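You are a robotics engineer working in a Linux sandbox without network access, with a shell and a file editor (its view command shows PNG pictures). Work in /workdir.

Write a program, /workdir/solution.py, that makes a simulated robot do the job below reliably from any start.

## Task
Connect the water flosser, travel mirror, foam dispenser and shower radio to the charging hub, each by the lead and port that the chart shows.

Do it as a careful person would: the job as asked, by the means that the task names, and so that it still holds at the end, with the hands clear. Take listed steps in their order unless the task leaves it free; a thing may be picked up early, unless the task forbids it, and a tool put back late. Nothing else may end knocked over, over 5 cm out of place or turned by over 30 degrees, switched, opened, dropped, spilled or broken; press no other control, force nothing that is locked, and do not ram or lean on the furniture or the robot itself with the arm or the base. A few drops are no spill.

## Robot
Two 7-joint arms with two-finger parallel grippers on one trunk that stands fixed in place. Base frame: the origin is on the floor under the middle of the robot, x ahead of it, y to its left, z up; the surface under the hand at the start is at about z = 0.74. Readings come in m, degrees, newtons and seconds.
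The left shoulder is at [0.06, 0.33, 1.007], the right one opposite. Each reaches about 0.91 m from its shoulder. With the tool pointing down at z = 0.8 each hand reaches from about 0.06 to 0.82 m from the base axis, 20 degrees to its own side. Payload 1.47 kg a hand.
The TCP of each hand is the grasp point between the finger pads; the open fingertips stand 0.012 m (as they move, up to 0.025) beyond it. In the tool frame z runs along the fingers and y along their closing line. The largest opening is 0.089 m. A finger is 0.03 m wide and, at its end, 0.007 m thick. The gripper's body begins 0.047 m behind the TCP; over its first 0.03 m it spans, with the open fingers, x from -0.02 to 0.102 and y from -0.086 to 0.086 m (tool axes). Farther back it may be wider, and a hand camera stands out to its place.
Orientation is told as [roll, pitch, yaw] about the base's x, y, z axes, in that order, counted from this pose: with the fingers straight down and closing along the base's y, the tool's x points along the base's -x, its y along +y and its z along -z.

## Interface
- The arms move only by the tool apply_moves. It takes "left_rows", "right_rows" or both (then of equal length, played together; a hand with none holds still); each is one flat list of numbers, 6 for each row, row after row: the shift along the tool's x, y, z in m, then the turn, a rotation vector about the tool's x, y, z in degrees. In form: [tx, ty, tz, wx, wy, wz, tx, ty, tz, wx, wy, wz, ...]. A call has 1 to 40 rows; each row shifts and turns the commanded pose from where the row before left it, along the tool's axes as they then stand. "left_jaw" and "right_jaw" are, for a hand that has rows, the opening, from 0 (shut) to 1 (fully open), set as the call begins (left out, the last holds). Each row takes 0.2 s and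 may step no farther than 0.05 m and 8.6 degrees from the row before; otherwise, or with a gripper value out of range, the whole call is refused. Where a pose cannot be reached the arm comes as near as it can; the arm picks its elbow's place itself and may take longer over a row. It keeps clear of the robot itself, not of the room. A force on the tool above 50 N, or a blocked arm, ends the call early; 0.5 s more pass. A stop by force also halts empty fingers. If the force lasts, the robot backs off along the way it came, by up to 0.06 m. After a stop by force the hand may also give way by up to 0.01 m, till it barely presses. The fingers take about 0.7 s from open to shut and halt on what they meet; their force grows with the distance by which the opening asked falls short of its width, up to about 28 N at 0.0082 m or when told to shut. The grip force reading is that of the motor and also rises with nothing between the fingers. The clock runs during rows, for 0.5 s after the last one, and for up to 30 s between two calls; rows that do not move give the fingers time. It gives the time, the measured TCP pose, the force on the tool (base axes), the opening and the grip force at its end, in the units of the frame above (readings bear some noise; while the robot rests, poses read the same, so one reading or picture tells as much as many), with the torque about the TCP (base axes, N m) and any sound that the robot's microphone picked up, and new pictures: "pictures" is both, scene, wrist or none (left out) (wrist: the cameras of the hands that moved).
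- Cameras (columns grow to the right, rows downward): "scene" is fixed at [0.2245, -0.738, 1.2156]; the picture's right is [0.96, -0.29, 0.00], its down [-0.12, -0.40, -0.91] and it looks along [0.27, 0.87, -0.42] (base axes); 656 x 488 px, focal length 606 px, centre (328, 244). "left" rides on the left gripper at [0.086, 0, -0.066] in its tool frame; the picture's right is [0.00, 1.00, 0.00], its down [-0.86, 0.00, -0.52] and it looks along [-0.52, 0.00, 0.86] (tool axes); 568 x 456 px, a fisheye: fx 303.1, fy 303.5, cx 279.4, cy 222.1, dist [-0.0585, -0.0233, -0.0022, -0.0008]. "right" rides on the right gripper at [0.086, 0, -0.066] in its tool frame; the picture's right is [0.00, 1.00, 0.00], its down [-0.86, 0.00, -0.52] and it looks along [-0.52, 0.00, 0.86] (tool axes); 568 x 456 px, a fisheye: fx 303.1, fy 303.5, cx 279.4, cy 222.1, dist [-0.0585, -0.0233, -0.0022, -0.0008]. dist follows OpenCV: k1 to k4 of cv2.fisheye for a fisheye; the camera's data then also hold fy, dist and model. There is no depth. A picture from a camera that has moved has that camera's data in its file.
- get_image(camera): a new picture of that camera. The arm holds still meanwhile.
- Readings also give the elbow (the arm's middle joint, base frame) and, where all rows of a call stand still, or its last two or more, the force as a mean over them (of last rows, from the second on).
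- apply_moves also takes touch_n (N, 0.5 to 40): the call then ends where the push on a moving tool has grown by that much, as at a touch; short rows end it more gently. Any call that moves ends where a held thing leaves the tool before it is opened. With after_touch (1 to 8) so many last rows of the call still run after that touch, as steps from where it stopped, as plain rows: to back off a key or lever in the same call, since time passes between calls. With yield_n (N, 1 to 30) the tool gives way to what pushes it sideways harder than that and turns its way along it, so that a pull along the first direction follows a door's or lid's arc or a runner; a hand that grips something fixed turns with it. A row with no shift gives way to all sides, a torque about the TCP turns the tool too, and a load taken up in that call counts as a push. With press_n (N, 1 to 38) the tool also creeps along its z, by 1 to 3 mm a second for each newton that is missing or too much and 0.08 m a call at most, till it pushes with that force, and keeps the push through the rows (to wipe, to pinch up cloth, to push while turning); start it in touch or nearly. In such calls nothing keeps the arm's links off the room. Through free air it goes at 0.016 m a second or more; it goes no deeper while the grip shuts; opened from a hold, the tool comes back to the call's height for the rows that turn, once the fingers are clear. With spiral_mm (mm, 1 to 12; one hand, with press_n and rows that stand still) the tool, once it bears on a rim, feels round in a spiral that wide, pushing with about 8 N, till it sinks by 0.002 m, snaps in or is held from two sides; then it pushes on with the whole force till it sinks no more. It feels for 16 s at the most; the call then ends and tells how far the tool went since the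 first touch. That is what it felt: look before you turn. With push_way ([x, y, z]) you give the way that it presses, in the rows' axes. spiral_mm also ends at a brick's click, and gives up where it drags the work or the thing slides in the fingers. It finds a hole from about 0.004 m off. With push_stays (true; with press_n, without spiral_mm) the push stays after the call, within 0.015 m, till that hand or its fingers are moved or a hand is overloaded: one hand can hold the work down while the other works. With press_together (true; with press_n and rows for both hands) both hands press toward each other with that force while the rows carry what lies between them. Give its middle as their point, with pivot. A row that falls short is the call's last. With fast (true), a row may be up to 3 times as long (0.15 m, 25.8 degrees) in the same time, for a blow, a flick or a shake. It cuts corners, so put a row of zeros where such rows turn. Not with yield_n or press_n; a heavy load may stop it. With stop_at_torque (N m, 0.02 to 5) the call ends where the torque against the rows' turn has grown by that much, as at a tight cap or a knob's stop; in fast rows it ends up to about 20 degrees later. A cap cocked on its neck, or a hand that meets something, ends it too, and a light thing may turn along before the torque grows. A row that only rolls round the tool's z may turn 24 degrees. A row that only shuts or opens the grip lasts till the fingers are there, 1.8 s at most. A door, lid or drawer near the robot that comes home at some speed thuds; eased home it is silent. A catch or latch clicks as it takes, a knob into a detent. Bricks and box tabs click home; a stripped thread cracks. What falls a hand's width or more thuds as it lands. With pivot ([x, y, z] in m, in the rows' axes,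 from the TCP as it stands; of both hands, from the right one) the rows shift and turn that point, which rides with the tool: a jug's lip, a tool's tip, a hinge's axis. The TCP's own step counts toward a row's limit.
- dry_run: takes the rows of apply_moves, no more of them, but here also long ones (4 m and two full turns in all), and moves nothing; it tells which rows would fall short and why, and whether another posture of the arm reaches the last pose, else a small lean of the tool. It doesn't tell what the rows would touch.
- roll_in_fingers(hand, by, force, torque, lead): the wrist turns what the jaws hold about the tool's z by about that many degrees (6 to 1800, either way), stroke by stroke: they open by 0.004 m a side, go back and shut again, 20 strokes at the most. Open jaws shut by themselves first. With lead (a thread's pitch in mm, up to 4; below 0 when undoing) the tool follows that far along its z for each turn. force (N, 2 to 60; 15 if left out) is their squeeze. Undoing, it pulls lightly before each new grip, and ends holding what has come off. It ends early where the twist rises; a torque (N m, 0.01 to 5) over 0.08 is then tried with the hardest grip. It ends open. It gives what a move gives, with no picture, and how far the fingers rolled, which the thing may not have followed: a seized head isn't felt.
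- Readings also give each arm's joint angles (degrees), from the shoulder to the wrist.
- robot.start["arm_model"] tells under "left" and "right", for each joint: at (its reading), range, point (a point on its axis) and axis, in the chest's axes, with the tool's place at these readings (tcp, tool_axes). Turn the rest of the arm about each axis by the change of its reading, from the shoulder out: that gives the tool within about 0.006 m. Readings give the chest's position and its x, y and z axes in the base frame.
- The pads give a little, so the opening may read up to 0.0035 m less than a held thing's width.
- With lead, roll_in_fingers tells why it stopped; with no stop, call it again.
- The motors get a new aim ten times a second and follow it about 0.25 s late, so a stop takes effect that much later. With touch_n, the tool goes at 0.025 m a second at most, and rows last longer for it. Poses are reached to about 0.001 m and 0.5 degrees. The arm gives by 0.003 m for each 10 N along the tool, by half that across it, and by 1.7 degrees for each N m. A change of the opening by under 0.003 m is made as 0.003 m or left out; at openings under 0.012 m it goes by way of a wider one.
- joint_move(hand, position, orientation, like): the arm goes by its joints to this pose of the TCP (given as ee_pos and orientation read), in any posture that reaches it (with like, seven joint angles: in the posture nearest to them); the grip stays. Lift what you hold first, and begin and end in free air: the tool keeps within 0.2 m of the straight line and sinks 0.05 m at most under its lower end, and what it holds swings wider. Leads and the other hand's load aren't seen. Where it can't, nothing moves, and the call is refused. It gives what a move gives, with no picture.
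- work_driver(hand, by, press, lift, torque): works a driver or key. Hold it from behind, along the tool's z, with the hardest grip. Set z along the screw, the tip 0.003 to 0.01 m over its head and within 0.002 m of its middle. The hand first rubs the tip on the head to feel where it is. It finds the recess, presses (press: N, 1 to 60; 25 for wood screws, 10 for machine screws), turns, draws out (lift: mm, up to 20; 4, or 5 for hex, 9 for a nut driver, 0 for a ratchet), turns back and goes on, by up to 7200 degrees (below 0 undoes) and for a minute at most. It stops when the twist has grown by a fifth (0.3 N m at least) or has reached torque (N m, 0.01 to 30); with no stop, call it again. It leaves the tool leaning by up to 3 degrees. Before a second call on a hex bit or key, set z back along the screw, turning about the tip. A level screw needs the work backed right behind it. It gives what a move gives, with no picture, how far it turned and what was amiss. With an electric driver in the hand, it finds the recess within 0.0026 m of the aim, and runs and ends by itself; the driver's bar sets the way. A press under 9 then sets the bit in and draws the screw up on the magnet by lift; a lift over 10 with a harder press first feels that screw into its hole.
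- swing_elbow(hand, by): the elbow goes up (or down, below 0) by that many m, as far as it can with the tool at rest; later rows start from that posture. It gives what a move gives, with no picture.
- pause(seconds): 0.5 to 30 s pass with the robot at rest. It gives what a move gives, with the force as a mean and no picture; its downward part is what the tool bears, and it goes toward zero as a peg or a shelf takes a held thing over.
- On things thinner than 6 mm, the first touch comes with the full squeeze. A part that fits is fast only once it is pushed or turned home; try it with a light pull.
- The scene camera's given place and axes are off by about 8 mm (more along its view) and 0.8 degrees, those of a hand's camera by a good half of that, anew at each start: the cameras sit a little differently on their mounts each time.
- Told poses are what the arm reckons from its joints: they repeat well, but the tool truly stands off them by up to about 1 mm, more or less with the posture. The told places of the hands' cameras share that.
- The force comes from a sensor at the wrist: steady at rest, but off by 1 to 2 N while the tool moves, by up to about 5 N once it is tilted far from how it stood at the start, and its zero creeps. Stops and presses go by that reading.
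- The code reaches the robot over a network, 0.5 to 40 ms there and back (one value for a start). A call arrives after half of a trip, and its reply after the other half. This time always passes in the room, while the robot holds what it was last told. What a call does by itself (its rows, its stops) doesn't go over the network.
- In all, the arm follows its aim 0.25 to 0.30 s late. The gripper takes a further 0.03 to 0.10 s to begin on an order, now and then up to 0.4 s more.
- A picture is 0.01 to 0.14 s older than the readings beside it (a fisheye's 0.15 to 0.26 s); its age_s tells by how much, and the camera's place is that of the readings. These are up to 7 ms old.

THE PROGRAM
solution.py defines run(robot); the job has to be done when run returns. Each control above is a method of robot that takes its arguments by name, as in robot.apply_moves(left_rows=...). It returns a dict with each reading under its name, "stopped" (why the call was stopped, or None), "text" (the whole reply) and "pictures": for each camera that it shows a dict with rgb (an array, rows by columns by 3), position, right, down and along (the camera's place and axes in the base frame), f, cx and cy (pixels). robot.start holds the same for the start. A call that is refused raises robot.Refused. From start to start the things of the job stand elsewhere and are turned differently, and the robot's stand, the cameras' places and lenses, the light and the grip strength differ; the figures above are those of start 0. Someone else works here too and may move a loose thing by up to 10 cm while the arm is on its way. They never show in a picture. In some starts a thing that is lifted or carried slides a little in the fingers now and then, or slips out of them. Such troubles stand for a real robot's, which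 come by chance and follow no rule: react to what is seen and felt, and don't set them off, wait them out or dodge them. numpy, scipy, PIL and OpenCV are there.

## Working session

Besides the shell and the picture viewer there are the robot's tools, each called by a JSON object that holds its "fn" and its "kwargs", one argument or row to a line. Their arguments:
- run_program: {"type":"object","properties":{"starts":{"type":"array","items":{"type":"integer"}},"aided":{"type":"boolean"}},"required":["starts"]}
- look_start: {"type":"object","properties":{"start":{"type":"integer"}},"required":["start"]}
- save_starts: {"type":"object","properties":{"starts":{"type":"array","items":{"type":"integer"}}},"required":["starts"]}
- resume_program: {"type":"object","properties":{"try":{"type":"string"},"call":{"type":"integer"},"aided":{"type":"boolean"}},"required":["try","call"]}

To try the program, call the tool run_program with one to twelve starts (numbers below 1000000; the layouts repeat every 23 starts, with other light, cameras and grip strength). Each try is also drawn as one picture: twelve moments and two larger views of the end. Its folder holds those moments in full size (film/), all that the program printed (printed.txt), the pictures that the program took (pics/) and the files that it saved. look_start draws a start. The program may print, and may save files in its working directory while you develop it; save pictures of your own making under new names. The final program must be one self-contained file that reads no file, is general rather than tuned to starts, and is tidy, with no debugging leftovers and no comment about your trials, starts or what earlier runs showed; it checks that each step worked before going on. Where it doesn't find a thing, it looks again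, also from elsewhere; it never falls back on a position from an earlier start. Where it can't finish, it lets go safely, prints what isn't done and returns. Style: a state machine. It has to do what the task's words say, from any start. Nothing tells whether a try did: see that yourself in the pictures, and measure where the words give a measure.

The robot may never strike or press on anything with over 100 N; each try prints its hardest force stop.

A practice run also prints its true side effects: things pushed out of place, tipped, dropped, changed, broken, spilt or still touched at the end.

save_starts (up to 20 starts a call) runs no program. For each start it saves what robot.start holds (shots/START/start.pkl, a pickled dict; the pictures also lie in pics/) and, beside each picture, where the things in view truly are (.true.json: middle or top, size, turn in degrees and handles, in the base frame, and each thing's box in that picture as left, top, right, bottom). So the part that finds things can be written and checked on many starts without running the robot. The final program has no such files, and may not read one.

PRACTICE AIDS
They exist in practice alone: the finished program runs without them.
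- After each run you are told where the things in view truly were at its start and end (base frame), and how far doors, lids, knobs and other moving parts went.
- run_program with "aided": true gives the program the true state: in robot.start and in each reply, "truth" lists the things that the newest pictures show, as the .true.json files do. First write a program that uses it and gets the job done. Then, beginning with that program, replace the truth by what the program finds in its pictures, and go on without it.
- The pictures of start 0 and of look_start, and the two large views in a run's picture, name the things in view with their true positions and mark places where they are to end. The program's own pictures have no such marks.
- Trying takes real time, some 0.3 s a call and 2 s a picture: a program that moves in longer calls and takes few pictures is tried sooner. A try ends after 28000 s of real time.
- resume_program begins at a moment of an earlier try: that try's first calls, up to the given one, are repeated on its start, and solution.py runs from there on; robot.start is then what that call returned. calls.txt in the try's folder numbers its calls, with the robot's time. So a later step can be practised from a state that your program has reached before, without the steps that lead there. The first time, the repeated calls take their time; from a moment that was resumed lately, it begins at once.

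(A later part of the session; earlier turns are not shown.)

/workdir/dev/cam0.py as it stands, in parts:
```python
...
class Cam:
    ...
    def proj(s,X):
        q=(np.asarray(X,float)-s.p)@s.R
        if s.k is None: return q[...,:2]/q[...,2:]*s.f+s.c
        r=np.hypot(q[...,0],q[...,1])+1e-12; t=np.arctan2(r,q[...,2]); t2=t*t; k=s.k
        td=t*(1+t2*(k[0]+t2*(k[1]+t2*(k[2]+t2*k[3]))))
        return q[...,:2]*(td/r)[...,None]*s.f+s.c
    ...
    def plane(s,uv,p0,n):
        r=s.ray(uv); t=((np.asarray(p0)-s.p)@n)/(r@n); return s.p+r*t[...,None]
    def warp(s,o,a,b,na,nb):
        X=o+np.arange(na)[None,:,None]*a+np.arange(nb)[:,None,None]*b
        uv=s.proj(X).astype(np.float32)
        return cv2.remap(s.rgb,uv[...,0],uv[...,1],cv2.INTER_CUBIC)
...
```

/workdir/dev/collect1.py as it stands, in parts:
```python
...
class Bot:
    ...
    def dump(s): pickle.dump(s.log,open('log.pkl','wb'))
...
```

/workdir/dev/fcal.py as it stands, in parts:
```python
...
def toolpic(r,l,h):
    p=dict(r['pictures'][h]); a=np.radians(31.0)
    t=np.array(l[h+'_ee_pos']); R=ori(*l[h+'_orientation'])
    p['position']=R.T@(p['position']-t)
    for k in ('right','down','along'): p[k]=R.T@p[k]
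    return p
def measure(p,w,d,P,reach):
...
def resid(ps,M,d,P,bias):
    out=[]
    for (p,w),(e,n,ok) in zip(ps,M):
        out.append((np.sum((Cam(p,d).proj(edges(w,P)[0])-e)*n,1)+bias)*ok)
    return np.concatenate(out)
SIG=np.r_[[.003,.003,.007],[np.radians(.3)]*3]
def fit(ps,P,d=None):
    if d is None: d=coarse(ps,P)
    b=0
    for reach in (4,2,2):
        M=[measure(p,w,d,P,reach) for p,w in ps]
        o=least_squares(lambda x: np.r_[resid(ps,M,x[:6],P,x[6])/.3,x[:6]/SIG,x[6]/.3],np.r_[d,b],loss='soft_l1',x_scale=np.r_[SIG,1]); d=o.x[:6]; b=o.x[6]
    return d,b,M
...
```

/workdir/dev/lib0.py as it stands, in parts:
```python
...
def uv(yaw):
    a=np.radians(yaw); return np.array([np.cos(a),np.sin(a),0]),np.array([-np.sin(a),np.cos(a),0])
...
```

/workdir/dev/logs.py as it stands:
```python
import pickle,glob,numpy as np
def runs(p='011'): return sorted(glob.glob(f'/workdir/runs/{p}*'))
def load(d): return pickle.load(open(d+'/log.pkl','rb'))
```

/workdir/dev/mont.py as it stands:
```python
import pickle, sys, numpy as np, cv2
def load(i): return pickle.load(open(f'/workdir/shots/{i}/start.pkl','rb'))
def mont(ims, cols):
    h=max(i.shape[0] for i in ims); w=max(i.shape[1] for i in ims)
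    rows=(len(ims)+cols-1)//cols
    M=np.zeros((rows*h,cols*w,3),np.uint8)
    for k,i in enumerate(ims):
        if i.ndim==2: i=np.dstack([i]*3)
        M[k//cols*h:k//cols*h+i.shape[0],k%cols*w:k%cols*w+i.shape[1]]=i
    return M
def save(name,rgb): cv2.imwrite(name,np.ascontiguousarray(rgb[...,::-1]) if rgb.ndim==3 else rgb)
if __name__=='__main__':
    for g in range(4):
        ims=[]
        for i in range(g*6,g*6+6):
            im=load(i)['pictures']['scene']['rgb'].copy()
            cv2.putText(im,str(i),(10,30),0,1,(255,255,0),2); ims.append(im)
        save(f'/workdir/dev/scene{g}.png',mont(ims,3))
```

```bash
cd /workdir/dev; cat > cal3.py <<'E'
from fcal import *
from scipy.sparse import lil_matrix
S=pickle.load(open('/tmp/cal2.pkl','rb'))
P=dict(XN=.0159,YO=.00695,ZP=-.00015,XP=.0146,XC=.008,YC=.012,ZC=.0107,Z1=.0114,Z2=.0235,YI=0.0); keys=list(P); PP=dict(P)
def part(s,M,y,Q):
    pr=np.concatenate([Cam(p[0],y[:6]).proj(p[1])-p[2] for p in s[6]])
    return np.r_[resid(s[2],M,y[:6],Q,y[6])/.35,pr/1.0,y[:6]/SIG,y[6]/.3]
ys=[np.r_[s[3],s[4]] for s in S]; Ms=[s[5] for s in S]
for it in range(2):
    n=[len(part(s,M,y,P)) for s,M,y in zip(S,Ms,ys)]; K=len(keys)
    sp=lil_matrix((K+sum(n),K+7*len(S)),dtype=int); sp[:,:K]=1; o=K
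    for i,m in enumerate(n): sp[o:o+m,K+7*i:K+7*i+7]=1; o+=m
    def res(x):
        Q=dict(zip(keys,x[:K])); return np.concatenate([(x[:K]-np.array([PP[k] for k in keys]))/np.array([.001,.001,.001,.001,.001,.002,.002,.002,.002,.0005])]+[part(s,M,x[K+7*i:][:7],Q) for i,(s,M) in enumerate(zip(S,Ms))])
    x=np.r_[[P[k] for k in keys],np.concatenate(ys)]
    from scipy.optimize._numdiff import approx_derivative,group_columns
    g=group_columns(sp)
    for k in range(5):
        r=res(x); J=approx_derivative(res,x,abs_step=1e-6,sparsity=(sp,g)).toarray(); w=(1+r*r)**-.25
        x=x-np.linalg.lstsq(J*w[:,None],r*w,rcond=None)[0]
    P=dict(zip(keys,x[:K])); ys=[x[K+7*i:][:7] for i in range(len(S))]
    Ms=[[measure(p,w,y[:6],P,2) for p,w in s[2]] for s,y in zip(S,ys)]
    print({k:float(round(v*1000,2)) for k,v in P.items()})
E=[];D=[]
for s,y in zip(S,ys):
    d,b,M=fit(s[2],P,y[:6]); e=[Cam(p[0],d).plane(p[2],p[1],np.array([1.,0,0]))-p[1] for p in s[6] if p[3].startswith('face')]
    e=np.median(e,0)*1000; E.append(e); D.append(d)
    print(s[0][-2:],s[1][0],e[1:].round(1),((d-y[:6])[:3]*1000).round(1),np.degrees((d-y[:6])[3:]).round(2),'med %.2f'%np.median(abs(resid(s[2],M,d,P,b))))
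print(np.mean(E,0),np.std(E,0)); D=np.array(D); print(D[:,:3].mean(0)*1000,np.degrees(D[:,3:].mean(0)),D[:,:3].std(0)*1000,np.degrees(D[:,3:].std(0)))
pickle.dump(P,open('fingerP.pkl','wb'))
E
time python cal3.py
```

```text
{'XN': 15.52, 'YO': 6.87, 'ZP': -1.15, 'XP': 14.92, 'XC': 7.47, 'YC': 12.1, 'ZC': 8.97, 'Z1': 9.55, 'Z2': 21.72, 'YI': 0.01}
{'XN': 15.55, 'YO': 6.86, 'ZP': -1.16, 'XP': 14.9, 'XC': 6.9, 'YC': 13.19, 'ZC': 8.33, 'Z1': 9.54, 'Z2': 21.71, 'YI': 0.02}
46 l [0.5 0.5] [-0.2 -0.1  0.1] [-0.08  0.08 -0.02] med 0.10
46 r [ 0.1 -0.2] [-0.   0.3  0. ] [ 0.16  0.01 -0.  ] med 0.10
47 l [-0.8  2.3] [ 0.1 -0.5  0.3] [-0.32 -0.06  0.03] med 0.16
47 r [ 0.1 -0.9] [-0.   0.5 -0.1] [ 0.28  0.01 -0.  ] med 0.12
48 l [0.6 0.1] [-0.2  0.1  0.1] [ 0.04  0.09 -0.02] med 0.11
48 r [-0.  -1.6] [-0.1  0.7 -0.1] [ 0.42  0.04 -0.  ] med 0.15
49 l [-0.3 -0.8] [ 0.   0.6 -0.1] [ 0.31 -0.01 -0.  ] med 0.13
49 r [ 0.2 -1.4] [-0.   0.7 -0.2] [0.41 0.01 0.  ] med 0.10
50 l [ 0.2 -0.9] [-0.1  0.6 -0.1] [ 0.32  0.03 -0.01] med 0.10
50 r [-0.1  0.2] [-0.  -0.   0.1] [-0.    0.01  0.  ] med 0.09
51 l [-0.7 -0.4] [0.1 0.2 0. ] [ 0.14 -0.06  0.01] med 0.10
51 r [0.3 1.5] [-0.1 -0.6  0.3] [-0.34  0.06 -0.  ] med 0.18
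52 l [0.9 0.1] [-0.4  0.2  0. ] [ 0.12  0.16 -0.05] med 0.19
52 r [-0.3  0.7] [ 0.1 -0.3  0.2] [-0.17 -0.03  0.  ] med 0.13
53 l [-0.3 -0.3] [0.1 0.2 0. ] [ 0.12 -0.03  0.01] med 0.11
53 r [-0.3 -0.7] [ 0.1  0.5 -0.1] [ 0.29 -0.04  0.  ] med 0.10
54 l [-1.4 -1.7] [ 0.5  1.2 -0.1] [ 0.66 -0.23  0.05] med 0.34
54 r [0.1 0.4] [-0.  -0.   0.1] [-0.02  0.    0.  ] med 0.12
55 l [-0.1 -0.7] [ 0.   0.4 -0. ] [ 0.24 -0.01 -0.  ] med 0.13
55 r [-1.4 -0.4] [0.2 0.3 0. ] [ 0.16 -0.09  0.02] med 0.11
56 l [-1.2 -0.1] [ 0.2  0.3 -0. ] [ 0.15 -0.08  0.02] med 0.09
56 r [-0.8  0.6] [ 0.2 -0.2  0.2] [-0.11 -0.09  0.02] med 0.16
57 l [-1.   1.3] [ 0.2 -0.5  0.3] [-0.28 -0.1   0.03] med 0.08
57 r [0.7 0.5] [-0.1 -0.1  0.1] [-0.04  0.07 -0.02] med 0.11
[ 0.         -0.21285787 -0.0763673 ] [0.         0.6341809  0.94899637]
[ 0.57228693  0.18839847 -0.06513712] [0.06266557 0.08750421 0.03388154] [2.25519357 2.76703147 4.16400717] [0.32387895 0.33519193 0.29383284]
real	0m11.487s
user	0m12.332s
sys	0m0.270s
```

```bash
cd /workdir/dev
cat > avg.py <<'E'
from fcal import *
import logs
from lib0 import uv
from mont import *
P=pickle.load(open('fingerP.pkl','rb')); A={'hub':[],'dev':[]}; DD={}
for run in logs.runs():
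    L=logs.load(run)
    for h in ('left','right'):
        d=fit([(toolpic(r,l,h),l[h+'_gripper_width']) for t,c,r,l in L if t=='cal' and c==h],P)[0]; DD[run,h]=d
        for t,c,r,l in L:
            if c==h and t.startswith('face'):
                T=[x for x in r['truth'] if x['name']==t[5:]]
                if not T: continue
                u,v=uv(T[0]['yaw']+90); f=np.array(T[0]['centre'])-0.05*u; f[2]=0.768
                im=Cam(r['pictures'][h],d).warp(f+0.085*v+[0,0,0.022],-v*.00025,np.array([0,0,-.00025]),681,209).mean(2)
                A['hub' if 'hub' in t else 'dev'].append((im/np.median(im[40:180,240:440])).astype(np.float32))
out=[]
for k,I in A.items():
    ref=np.mean(I,0)
    for it in range(2):
        J=[]; sh=[]
        for im in I:
            x0,x1=(60,620) if k=='hub' else (270,410)
            m=cv2.matchTemplate(im[45:195,x0-15:x1+15],ref[60:180,x0:x1],cv2.TM_CCOEFF_NORMED); j,i=np.unravel_index(m.argmax(),m.shape); sh.append((j-15,i-15)); J.append(np.roll(im,(15-j,15-i),(0,1)))
        ref=np.mean(J,0)
    np.save(f'avg_{k}.npy',ref); out.append(np.clip(ref/ref.max()*255*(1.3 if k=='hub' else 1),0,255).astype(np.uint8))
im=cv2.resize(np.vstack(out),None,fx=2.5,fy=2.5,interpolation=cv2.INTER_CUBIC); im=np.dstack([im]*3)
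for x in range(0,171,5): cv2.line(im,(x*10,0),(x*10,12 if x%10!=5 else 24),(255,0,0))
for o in (0,522):
  for z in range(0,52,2): cv2.line(im,(0,o+z*10),(30 if (22-z)%10==0 else 12,o+z*10),(255,0,0))
save('out.png',im); pickle.dump(DD,open('mounts.pkl','wb'))
E
python avg.py
```

```text
(no output)
```

View /workdir/dev/out.png

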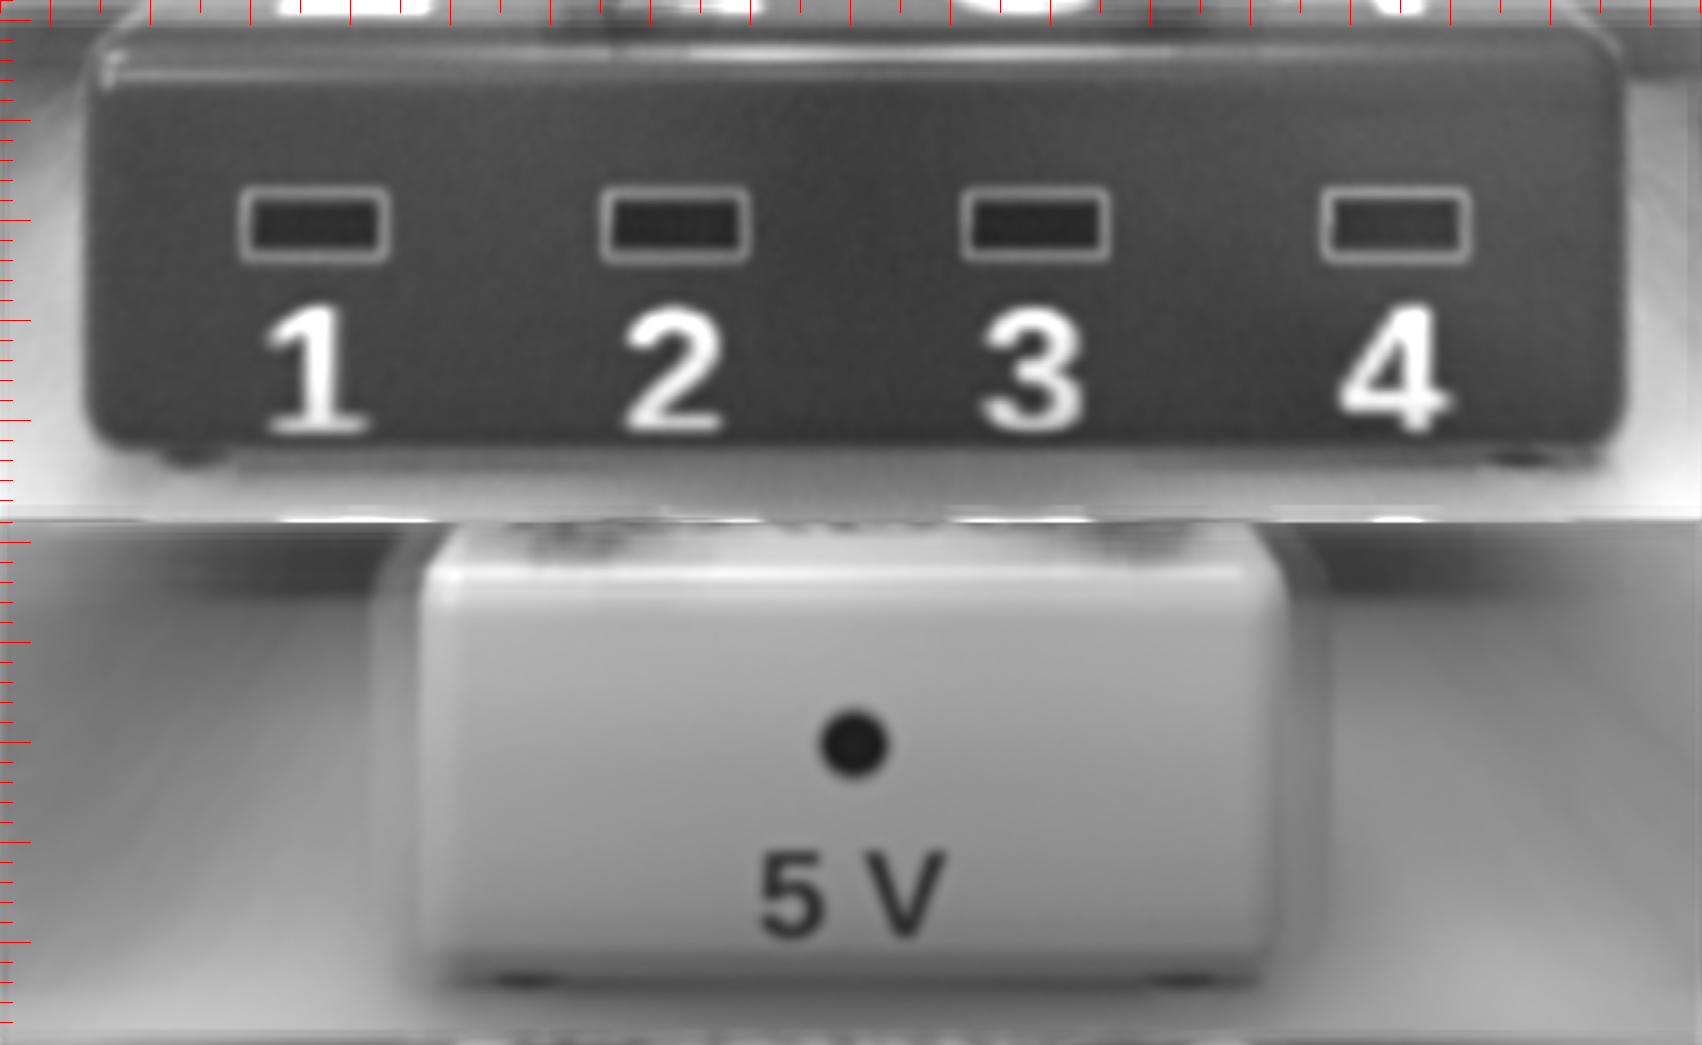

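```bash
cd /workdir/dev; python - <<'E'
from fcal import *
import logs
from mont import *
DD=pickle.load(open('mounts.pkl','rb')); ims=[]
for run in logs.runs():
    L=logs.load(run)
    t,c,r,l=[e for e in L if e[0]=='chart'][0]; C=Cam(r['pictures'][c],DD[run,c])
    hub=[x for e in L if e[2] and e[0]=='face charging hub' for x in e[2]['truth'] if x['name']=='charging hub'][0]['centre']
    im=C.warp(np.array([hub[0]+0.12,hub[1]+0.27,1.13]),np.array([0,-.001,0]),np.array([0,0,-.001]),540,340)
    ims.append(cv2.resize(np.clip(im*(170/np.percentile(im,90)),0,255).astype(np.uint8),None,fx=.78,fy=.78,interpolation=cv2.INTER_AREA))
save('out.png',mont(ims,4))
E
```

```text
(no output)
```

View /workdir/dev/out.png

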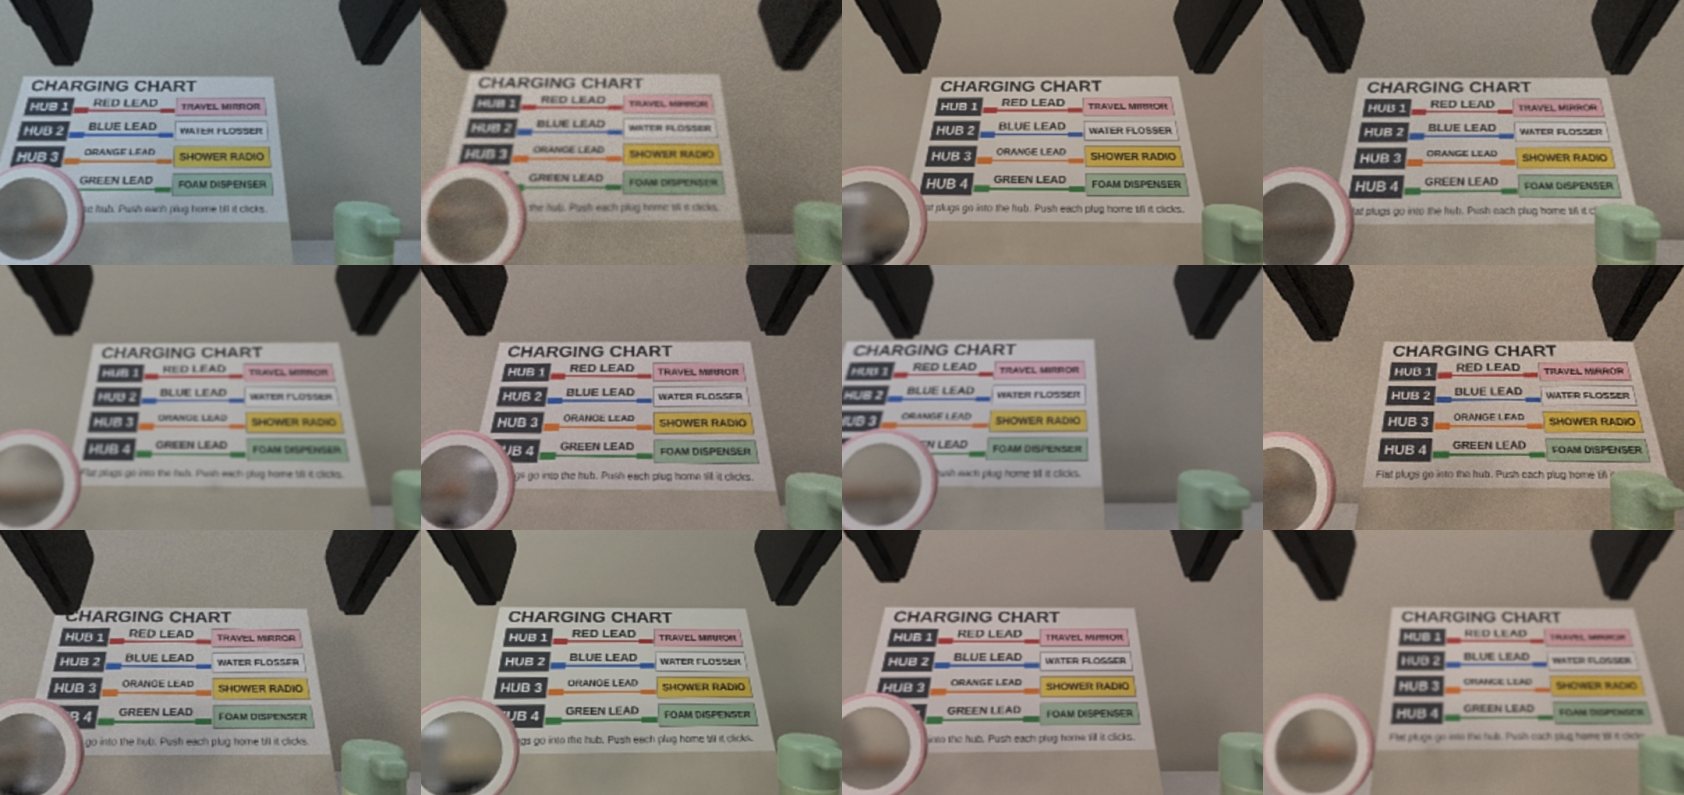

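```bash
cd /workdir/dev; python - <<'E'
from fcal import *
import logs,collections
from lib0 import uv
DD=pickle.load(open('mounts.pkl','rb')); S=collections.defaultdict(list)
M=np.array([[2,-1,-1],[0,1,-1]])/np.array([[6**.5],[2**.5]])
def col(C,X): 
    q=C.proj(X); return np.median(C.rgb[q[:,1].round().astype(int).clip(0,455),q[:,0].round().astype(int).clip(0,567)],0)
for run in logs.runs():
    L=logs.load(run)
    for t,c,r,l in L:
        if not r or t.split()[0] not in('near','face','row','ov','before'): continue
        C=Cam(r['pictures'][c],DD[run,c]); w=np.median(C.rgb[30:170,150:420].reshape(-1,3),0)
        S['table'].append(np.r_[M@np.log(w),w.mean()])
        for T in r['truth']:
            n=T['name']
            if n.endswith('lead'): continue
            u,v=uv(T['yaw']+90); p=np.array(T['centre'])
            if n.endswith('plug'): X=p+np.array([a*u+b*v for a in(-.008,0,.008) for b in(-.002,0,.002)]); key=n.split()[0]
            else:
                p=p-0.05*u; p[2]=0.768; X=p+np.array([b*v+[0,0,z] for z in(-.003,0.002,.007) for b in(-.02,-.012,.012,.02)]); key=n
            q=C.proj(p)
            if not(80<q[0]<490 and 30<q[1]<245): continue
            k=col(C,X); S[key].append(np.r_[M@(np.log(k+4)-np.log(w+4)),k.max()/w.max()])
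for k,v in S.items():
    v=np.array(v); h=np.degrees(np.arctan2(v[:,1],v[:,0])); m=np.median(h); h=(h-m+180)%360-180+m
    print(k.ljust(15),len(v),'ab',np.median(v[:,:2],0).round(2),'hue',np.percentile(h,[0,2,50,98,100]).round(),'sat',np.percentile(np.hypot(*v[:,:2].T),[0,2,50,98,100]).round(2),'V',np.percentile(v[:,2],[0,50,100]).round(2))
E
```

```text
table           288 ab [0.04 0.02] hue [-154. -150.   25.  150.  204.] sat [0.   0.01 0.05 0.14 0.21] V [ 75.   128.   205.67]
blue            214 ab [-0.72 -0.43] hue [-152. -151. -149. -146. -146.] sat [0.69 0.73 0.84 0.93 0.93] V [0.53 0.88 1.31]
red             175 ab [0.87 0.02] hue [-129.  -43.    1.    5.    8.] sat [0.01 0.56 0.87 0.94 0.98] V [0.33 0.83 1.19]
water flosser   46 ab [0. 0.] hue [-143. -141.   29.  187.  194.] sat [0.   0.   0.01 0.04 0.05] V [0.9  1.09 1.39]
travel mirror   51 ab [ 0.17 -0.03] hue [-24. -18. -10.  -4.  -1.] sat [0.14 0.15 0.17 0.19 0.2 ] V [0.85 1.07 1.6 ]
green           219 ab [-0.37  0.39] hue [123. 126. 133. 139. 141.] sat [0.45 0.47 0.53 0.58 0.59] V [0.43 0.69 1.02]
charging hub    51 ab [-0.04 -0.04] hue [-194. -180. -134. -109. -108.] sat [0.02 0.03 0.07 0.12 0.14] V [0.24 0.32 0.5 ]
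foam dispenser  63 ab [-0.07  0.09] hue [117. 117. 130. 152. 155.] sat [0.09 0.1  0.12 0.15 0.17] V [0.55 0.9  1.19]
orange          174 ab [0.85 0.65] hue [-123.   33.   37.   39.   41.] sat [0.21 0.87 1.07 1.2  1.22] V [0.66 1.13 1.42]
shower radio    41 ab [0.42 0.55] hue [50. 51. 53. 57. 58.] sat [0.61 0.61 0.69 0.77 0.77] V [0.68 1.01 1.45]
```

```bash
cd /workdir/dev; cat > p1_base.py <<'E'
"""Connects four devices to a charging hub, each by the lead and port that the chart shows.

The hand cameras are first calibrated on their own fingers. The hub and the devices are then
found, the chart is read, and each of them is pushed back against the rail, which holds it
while a plug goes in. One plug after the other is picked up and pushed home till it clicks.
Lengths are in metres, angles in degrees, forces in newtons.
"""
from dataclasses import dataclass
from itertools import permutations, product

import cv2
import numpy as np
from scipy import ndimage
from scipy.optimize import least_squares
from scipy.spatial.transform import Rotation

X, Y, Z = np.eye(3)
SIDE = {"left": 1, "right": -1}
FULL_OPENING = 0.089

TABLE = 0.74
SOCKET_HEIGHT = 0.028
HUB = "charging hub"
PORT_OFFSETS = {1: 0.054, 2: 0.018, 3: -0.018, 4: -0.054}

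BODY_LENGTH = 0.028
BODY_WIDTH = {"flat": 0.017, "round": 0.013}
BODY_HEIGHT = {"flat": 0.010, "round": 0.012}
TIP_LENGTH = {"flat": 0.009, "round": 0.010}

# Colours as log-chroma (red against cyan, green against blue), counted from white.
LEAD_COLOURS = {"red": (0.87, 0.02), "orange": (0.85, 0.65), "green": (-0.37, 0.39), "blue": (-0.72, -0.43)}
DEVICE_COLOURS = {"water flosser": (0.0, 0.0), "travel mirror": (0.17, -0.03),
                  "foam dispenser": (-0.07, 0.09), "shower radio": (0.42, 0.55)}


# ------------------------------------------------------------------ geometry

def attitude(roll=0.0, pitch=0.0, yaw=0.0):
    """The tool's axes for an orientation as the robot tells it."""
    return Rotation.from_euler("xyz", [roll, pitch, yaw], degrees=True).as_matrix() @ np.diag([-1.0, 1.0, -1.0])


def frame(yaw, pitch=0.0):
    """Columns: ahead, left and up of something that heads `yaw` and dips its nose by `pitch`."""
    return Rotation.from_euler("yz", [pitch, yaw], degrees=True).as_matrix()


def ahead(yaw):
    return frame(yaw)[:, 0]


def leftward(yaw):
    return frame(yaw)[:, 1]


def wrapped(angle):
    return (angle + 180.0) % 360.0 - 180.0


def at_height(point, z):
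    return np.array([point[0], point[1], z])


def box(*spans):
    """The corners of a box, from its span along each axis."""
    return np.array(list(product(*spans)), float)


def grid(origin, column_step, row_step, columns, rows):
    return origin + np.arange(columns)[None, :, None] * column_step + np.arange(rows)[:, None, None] * row_step


def peak_offset(before, at, after):
    """Where the parabola through three samples has its top, counted from the middle one."""
    return np.clip(0.5 * (before - after) / np.minimum(before - 2 * at + after, -1e-9), -1, 1)


# ------------------------------------------------------------------ pictures

def chroma(rgb):
    log = np.log(np.asarray(rgb, np.float32) + 4)
    red, green, blue = log[..., 0], log[..., 1], log[..., 2]
    return np.stack([(2 * red - green - blue) / 6 ** 0.5, (green - blue) / 2 ** 0.5], -1)


class View:
    """A picture from a hand's fisheye camera, with the pose and opening of that hand."""

    def __init__(self, picture, tcp, tool, opening, mount=np.zeros(6)):
        self.picture, self.tcp, self.tool, self.opening = picture, tcp, tool, opening
        self.rgb = np.asarray(picture["rgb"], np.float32)
        told = Rotation.from_matrix(np.array([picture["right"], picture["down"], picture["along"]]).T)
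        self.place = np.array(picture["position"]) + told.apply(mount[:3])
        self.axes = (told * Rotation.from_rotvec(mount[3:6])).as_matrix()
        self.focal = np.array([picture["f"], picture.get("fy", picture["f"])])
        self.centre = np.array([picture["cx"], picture["cy"]])
        self.lens = np.r_[np.array(picture["dist"])[::-1], 1.0]

    def remounted(self, mount):
        return View({**self.picture, "rgb": self.rgb}, self.tcp, self.tool, self.opening, mount)

    def project(self, points):
        local = (points - self.place) @ self.axes
        radius = np.hypot(local[..., 0], local[..., 1]) + 1e-12
        angle = np.minimum(np.arctan2(radius, local[..., 2]), 1.3)
        bent = angle * np.polyval(self.lens, angle * angle)
        return local[..., :2] * (bent / radius)[..., None] * self.focal + self.centre

    def sample(self, image, points, outside=0):
        """The image's values at a two-dimensional array of points in the room."""
        pixels = self.project(points).astype(np.float32)
        return cv2.remap(image, pixels[..., 0], pixels[..., 1], cv2.INTER_LINEAR, borderValue=outside)

    def lowered_to(self, point, z):
        """The point at height z that lies on the same line of sight."""
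        return self.place + (point - self.place) * (z - self.place[2]) / (point[2] - self.place[2])

    def outline(self, corners):
        """The mask of what a convex solid covers in the picture."""
        mask = np.zeros(self.rgb.shape[:2], np.uint8)
        hull = cv2.convexHull(np.round(self.project(corners) * 16).astype(np.int32))
        cv2.fillConvexPoly(mask, hull, 1, shift=4)
        return mask > 0

    def clear(self):
        """The mask of pixels inside the lens's circle that the gripper does not cover."""
        rows, columns = np.indices(self.rgb.shape[:2])
        mask = np.hypot(columns - self.centre[0], rows - self.centre[1]) < 0.94 * self.focal[0]
        half, tip = self.opening / 2, fingertip(self.opening)
        parts = [box((-0.016, 0.017), (half - 0.0005, half + 0.008), (tip - 0.040, tip + 0.002)),
                 box((-0.010, 0.010), (half, half + 0.016), (tip - 0.040, tip - 0.006)),
                 box((-0.014, 0.014), (half, half + 0.026), (-0.047, tip - 0.026)),
                 box((-0.014, 0.014), (half, 0.088), (-0.047, -0.024))]
        for part, side in product(parts, (1, -1)):
            mask &= ~self.outline(self.tcp + part * [1, side, 1] @ self.tool.T)
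        return mask & ~self.outline(self.tcp + box((-0.02, 0.034), (-0.05, 0.0, 0.05), (-0.075, -0.042)) @ self.tool.T)


class Scene:
    """A view's colours, balanced on the bare table, and how much each pixel looks like each lead."""

    def __init__(self, view):
        self.view = view
        self.clear = view.clear()
        smooth = cv2.GaussianBlur(view.rgb, (0, 0), 0.7)
        upper = slice(None, int(0.8 * view.centre[1]))
        self.white = np.median(smooth[upper][self.clear[upper]], axis=0)
        self.chroma = chroma(smooth) - chroma(self.white)
        references = np.array([*LEAD_COLOURS.values(), DEVICE_COLOURS["shower radio"]], np.float32)
        lengths = np.linalg.norm(references, axis=1)
        along = self.chroma @ (references / lengths[:, None]).T
        hue = along.argmax(-1)
        pure = (along.max(-1) > 0.92 * np.linalg.norm(self.chroma, axis=-1)) & self.clear
        self.leads = {colour: np.clip((along[..., k] / lengths[k] - 0.25) / 0.4, 0, 1) * (pure & (hue == k))
                      for k, colour in enumerate(LEAD_COLOURS)}

    def others(self, colour):
        """How much each pixel looks like a lead of any other colour."""
        return sum(share for name, share in self.leads.items() if name != colour)


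# ------------------------------------------------------------------ the camera's place on its mount

def fingertip(opening):
    """How far beyond the TCP the fingers' outline ends."""
    return np.interp(opening, [0.036, 0.06, FULL_OPENING], [0.02171, 0.018, 0.00954])


def finger_edges(view):
    """Points on the fingers' outline, and at each the outward normal in the picture."""
    half, tip = view.opening / 2, fingertip(view.opening)
    edges = [([0.01555, 0.003, 0.0], [0.01555, 0.0058, 0.0], Z, 5),
             ([0.01555, 0.00686, -0.002], [0.01555, 0.00686, -0.013], Y, 10),
             ([0.011, 0.0, 0.00116], [-0.011, 0.0, 0.00116], Z, 16),
             ([-0.0149, 0.0, -0.005], [-0.0149, 0.0, -0.033], -X, 20)]
    if view.opening < 0.06:
        edges += [([0.0069, 0.01319, -0.01133], [0.0069, 0.01319, -0.02433], Y, 10),
                  ([0.0069, 0.01219, -0.00833], [0.0069, 0.01119, -0.00833], Z, 2)]
    local = []
    for (start, end, outward, count), side in product(edges, (1, -1)):
        points = np.linspace(start, end, count) + [0.0, half, tip]
        step = 0.01 * np.subtract(end, start)
        local.append(np.stack([points, points + step, points + 1e-4 * outward]) * [1, side, 1])
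    room = view.tcp + np.concatenate(local, axis=1) @ view.tool.T
    pixels, further, outside = view.project(room)
    normals = (further - pixels)[:, ::-1] * [-1, 1]
    normals *= (np.sign(np.sum(normals * (outside - pixels), 1)) / np.linalg.norm(normals, axis=1))[:, None]
    return room[0], normals


def brightness_at(image, pixels, order=1):
    return ndimage.map_coordinates(image, [pixels[..., 1], pixels[..., 0]], order=order)


def rough_mount(views):
    """The shift of the camera at which the fingers' outline best parts dark from bright."""
    prepared = [(view, ndimage.gaussian_filter(view.rgb.mean(2), 1.5), *finger_edges(view)) for view in views]

    def contrast(shift):
        total = 0.0
        for view, grey, points, normals in prepared:
            pixels = view.project(points - view.axes @ shift)
            total += np.mean(brightness_at(grey, pixels + 3 * normals) - brightness_at(grey, pixels - 3 * normals))
        return total

    shift = np.zeros(3)
    for step, count in ((0.003, 4), (0.001, 2)):
        steps = range(-count, count + 1)
        shift = max((shift + step * np.array([i, j, 1.5 * k]) for i, j, k in product(steps, repeat=3)), key=contrast)
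    return np.r_[shift, 0.0, 0.0, 0.0]


def seen_edges(view, reach):
    """The fingers' outline points, where the picture shows them, their normals, and which are distinct."""
    points, normals = finger_edges(view)
    pixels = view.project(points)
    steps = np.arange(-reach, reach + 0.01, 0.25)
    grey = ndimage.gaussian_filter(view.rgb.mean(2), 0.8)
    slope = np.gradient(brightness_at(grey, pixels[:, None] + steps[None, :, None] * normals[:, None], 3), axis=1)
    best, each = np.clip(slope.argmax(1), 1, len(steps) - 2), np.arange(len(points))
    offset = steps[best] + 0.25 * peak_offset(slope[each, best - 1], slope[each, best], slope[each, best + 1])
    return points, pixels + offset[:, None] * normals, normals, slope[each, best] > 0.4 * np.median(slope[each, best])


def calibrate(views):
    """The camera's shift and turn on its mount, and the median miss of the fingers' outline in pixels."""
    spread = np.r_[0.003, 0.003, 0.007, np.radians([0.3, 0.3, 0.3]), 0.3]
    state = np.r_[rough_mount(views), 0.0]
    for reach in (4, 2, 2):
        seen = [seen_edges(view.remounted(state), reach) for view in views]

        def misses(guess):
            return np.concatenate([(np.sum((view.remounted(guess).project(points) - found) * normals, 1)
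                                    + guess[6])[distinct]
                                   for view, (points, found, normals, distinct) in zip(views, seen)])

        state = least_squares(lambda guess: np.r_[misses(guess) / 0.3, guess / spread], state,
                              loss="soft_l1", x_scale=spread).x
    return state[:6], np.median(np.abs(misses(state)))
E
cat > tb.py <<'E'
import pickle,os,sys,glob,time
import logs
from mont import mont,save
exec(open('/workdir/dev/p1_base.py').read())
if os.path.exists('/workdir/dev/p2_see.py'): exec(open('/workdir/dev/p2_see.py').read())
def mkview(e,mount=np.zeros(6)):
    t,c,r,l=e; return View(r['pictures'][c],np.array(l[c+'_ee_pos']),attitude(*l[c+'_orientation']),l[c+'_gripper_width'],mount)
def mounts(run,L,redo=False):
    f=run+'/mounts.pkl'
    if redo or not os.path.exists(f):
        pickle.dump({h:calibrate([mkview(e) for e in L if e[0]=='cal' and e[1]==h][:2]) for h in SIDE},open(f,'wb'))
    return {h:v[0] for h,v in pickle.load(open(f,'rb')).items()}
def each(prefixes,p='011'):
    for run in logs.runs(p):
        L=logs.load(run); M=mounts(run,L); T={}
        for e in L:
            if e[2] is None: continue
            T.update({x['name']:x for x in e[2].get('truth',[])})
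            if e[0].startswith(prefixes): yield run[-2:],e[0],mkview(e,M[e[1]]),dict(T),e
def u8(a): return np.clip(a,0,255).astype(np.uint8)
E
python - <<'E'
from tb import *
DD=pickle.load(open('mounts.pkl','rb')); t0=time.time()
for run in logs.runs():
    L=logs.load(run); M=mounts(run,L,True); q=pickle.load(open(run+'/mounts.pkl','rb'))
    print(run[-2:],[(np.abs((M[h]-DD[run,h])[:3]).max().round(5)*1000,np.degrees(np.abs((M[h]-DD[run,h])[3:]).max()).round(2),q[h][1].round(2)) for h in SIDE].__repr__().replace('np.float64',''))
print(time.time()-t0)
ims=[]
for k,t,v,T,e in each(('ov','before charging','face foam','side foam')):
    if k not in('47','52'): continue
    if t=='ov' and e[1]=='left': continue
    im=v.rgb*1.5+20; im[~v.clear()]+=[50,0,0]; ims.append(u8(im)[200:])
save('out.png',mont(ims,3))
E
```

```text
46 [((0.1), (0.05), (0.1)), ((0.13999999999999999), (0.07), (0.1))]
47 [((0.060000000000000005), (0.03), (0.16)), ((0.060000000000000005), (0.04), (0.12))]
48 [((0.15), (0.08), (0.11)), ((0.17), (0.09), (0.14))]
49 [((0.12000000000000001), (0.06), (0.13)), ((0.12000000000000001), (0.07), (0.1))]
50 [((0.06999999999999999), (0.04), (0.09)), ((0.060000000000000005), (0.04), (0.1))]
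51 [((0.11), (0.06), (0.1)), ((0.11), (0.06), (0.18))]
52 [((0.08), (0.04), (0.2)), ((0.06999999999999999), (0.04), (0.13))]
53 [((0.1), (0.06), (0.12)), ((0.12000000000000001), (0.07), (0.11))]
54 [((0.18000000000000002), (0.09), (0.34)), ((0.17), (0.09), (0.13))]
55 [((0.09000000000000001), (0.05), (0.13)), ((0.12999999999999998), (0.07), (0.11))]
56 [((0.13999999999999999), (0.08), (0.1)), ((0.12000000000000001), (0.06), (0.16))]
57 [((0.12000000000000001), (0.07), (0.08)), ((0.1), (0.06), (0.1))]
4.612337350845337
```

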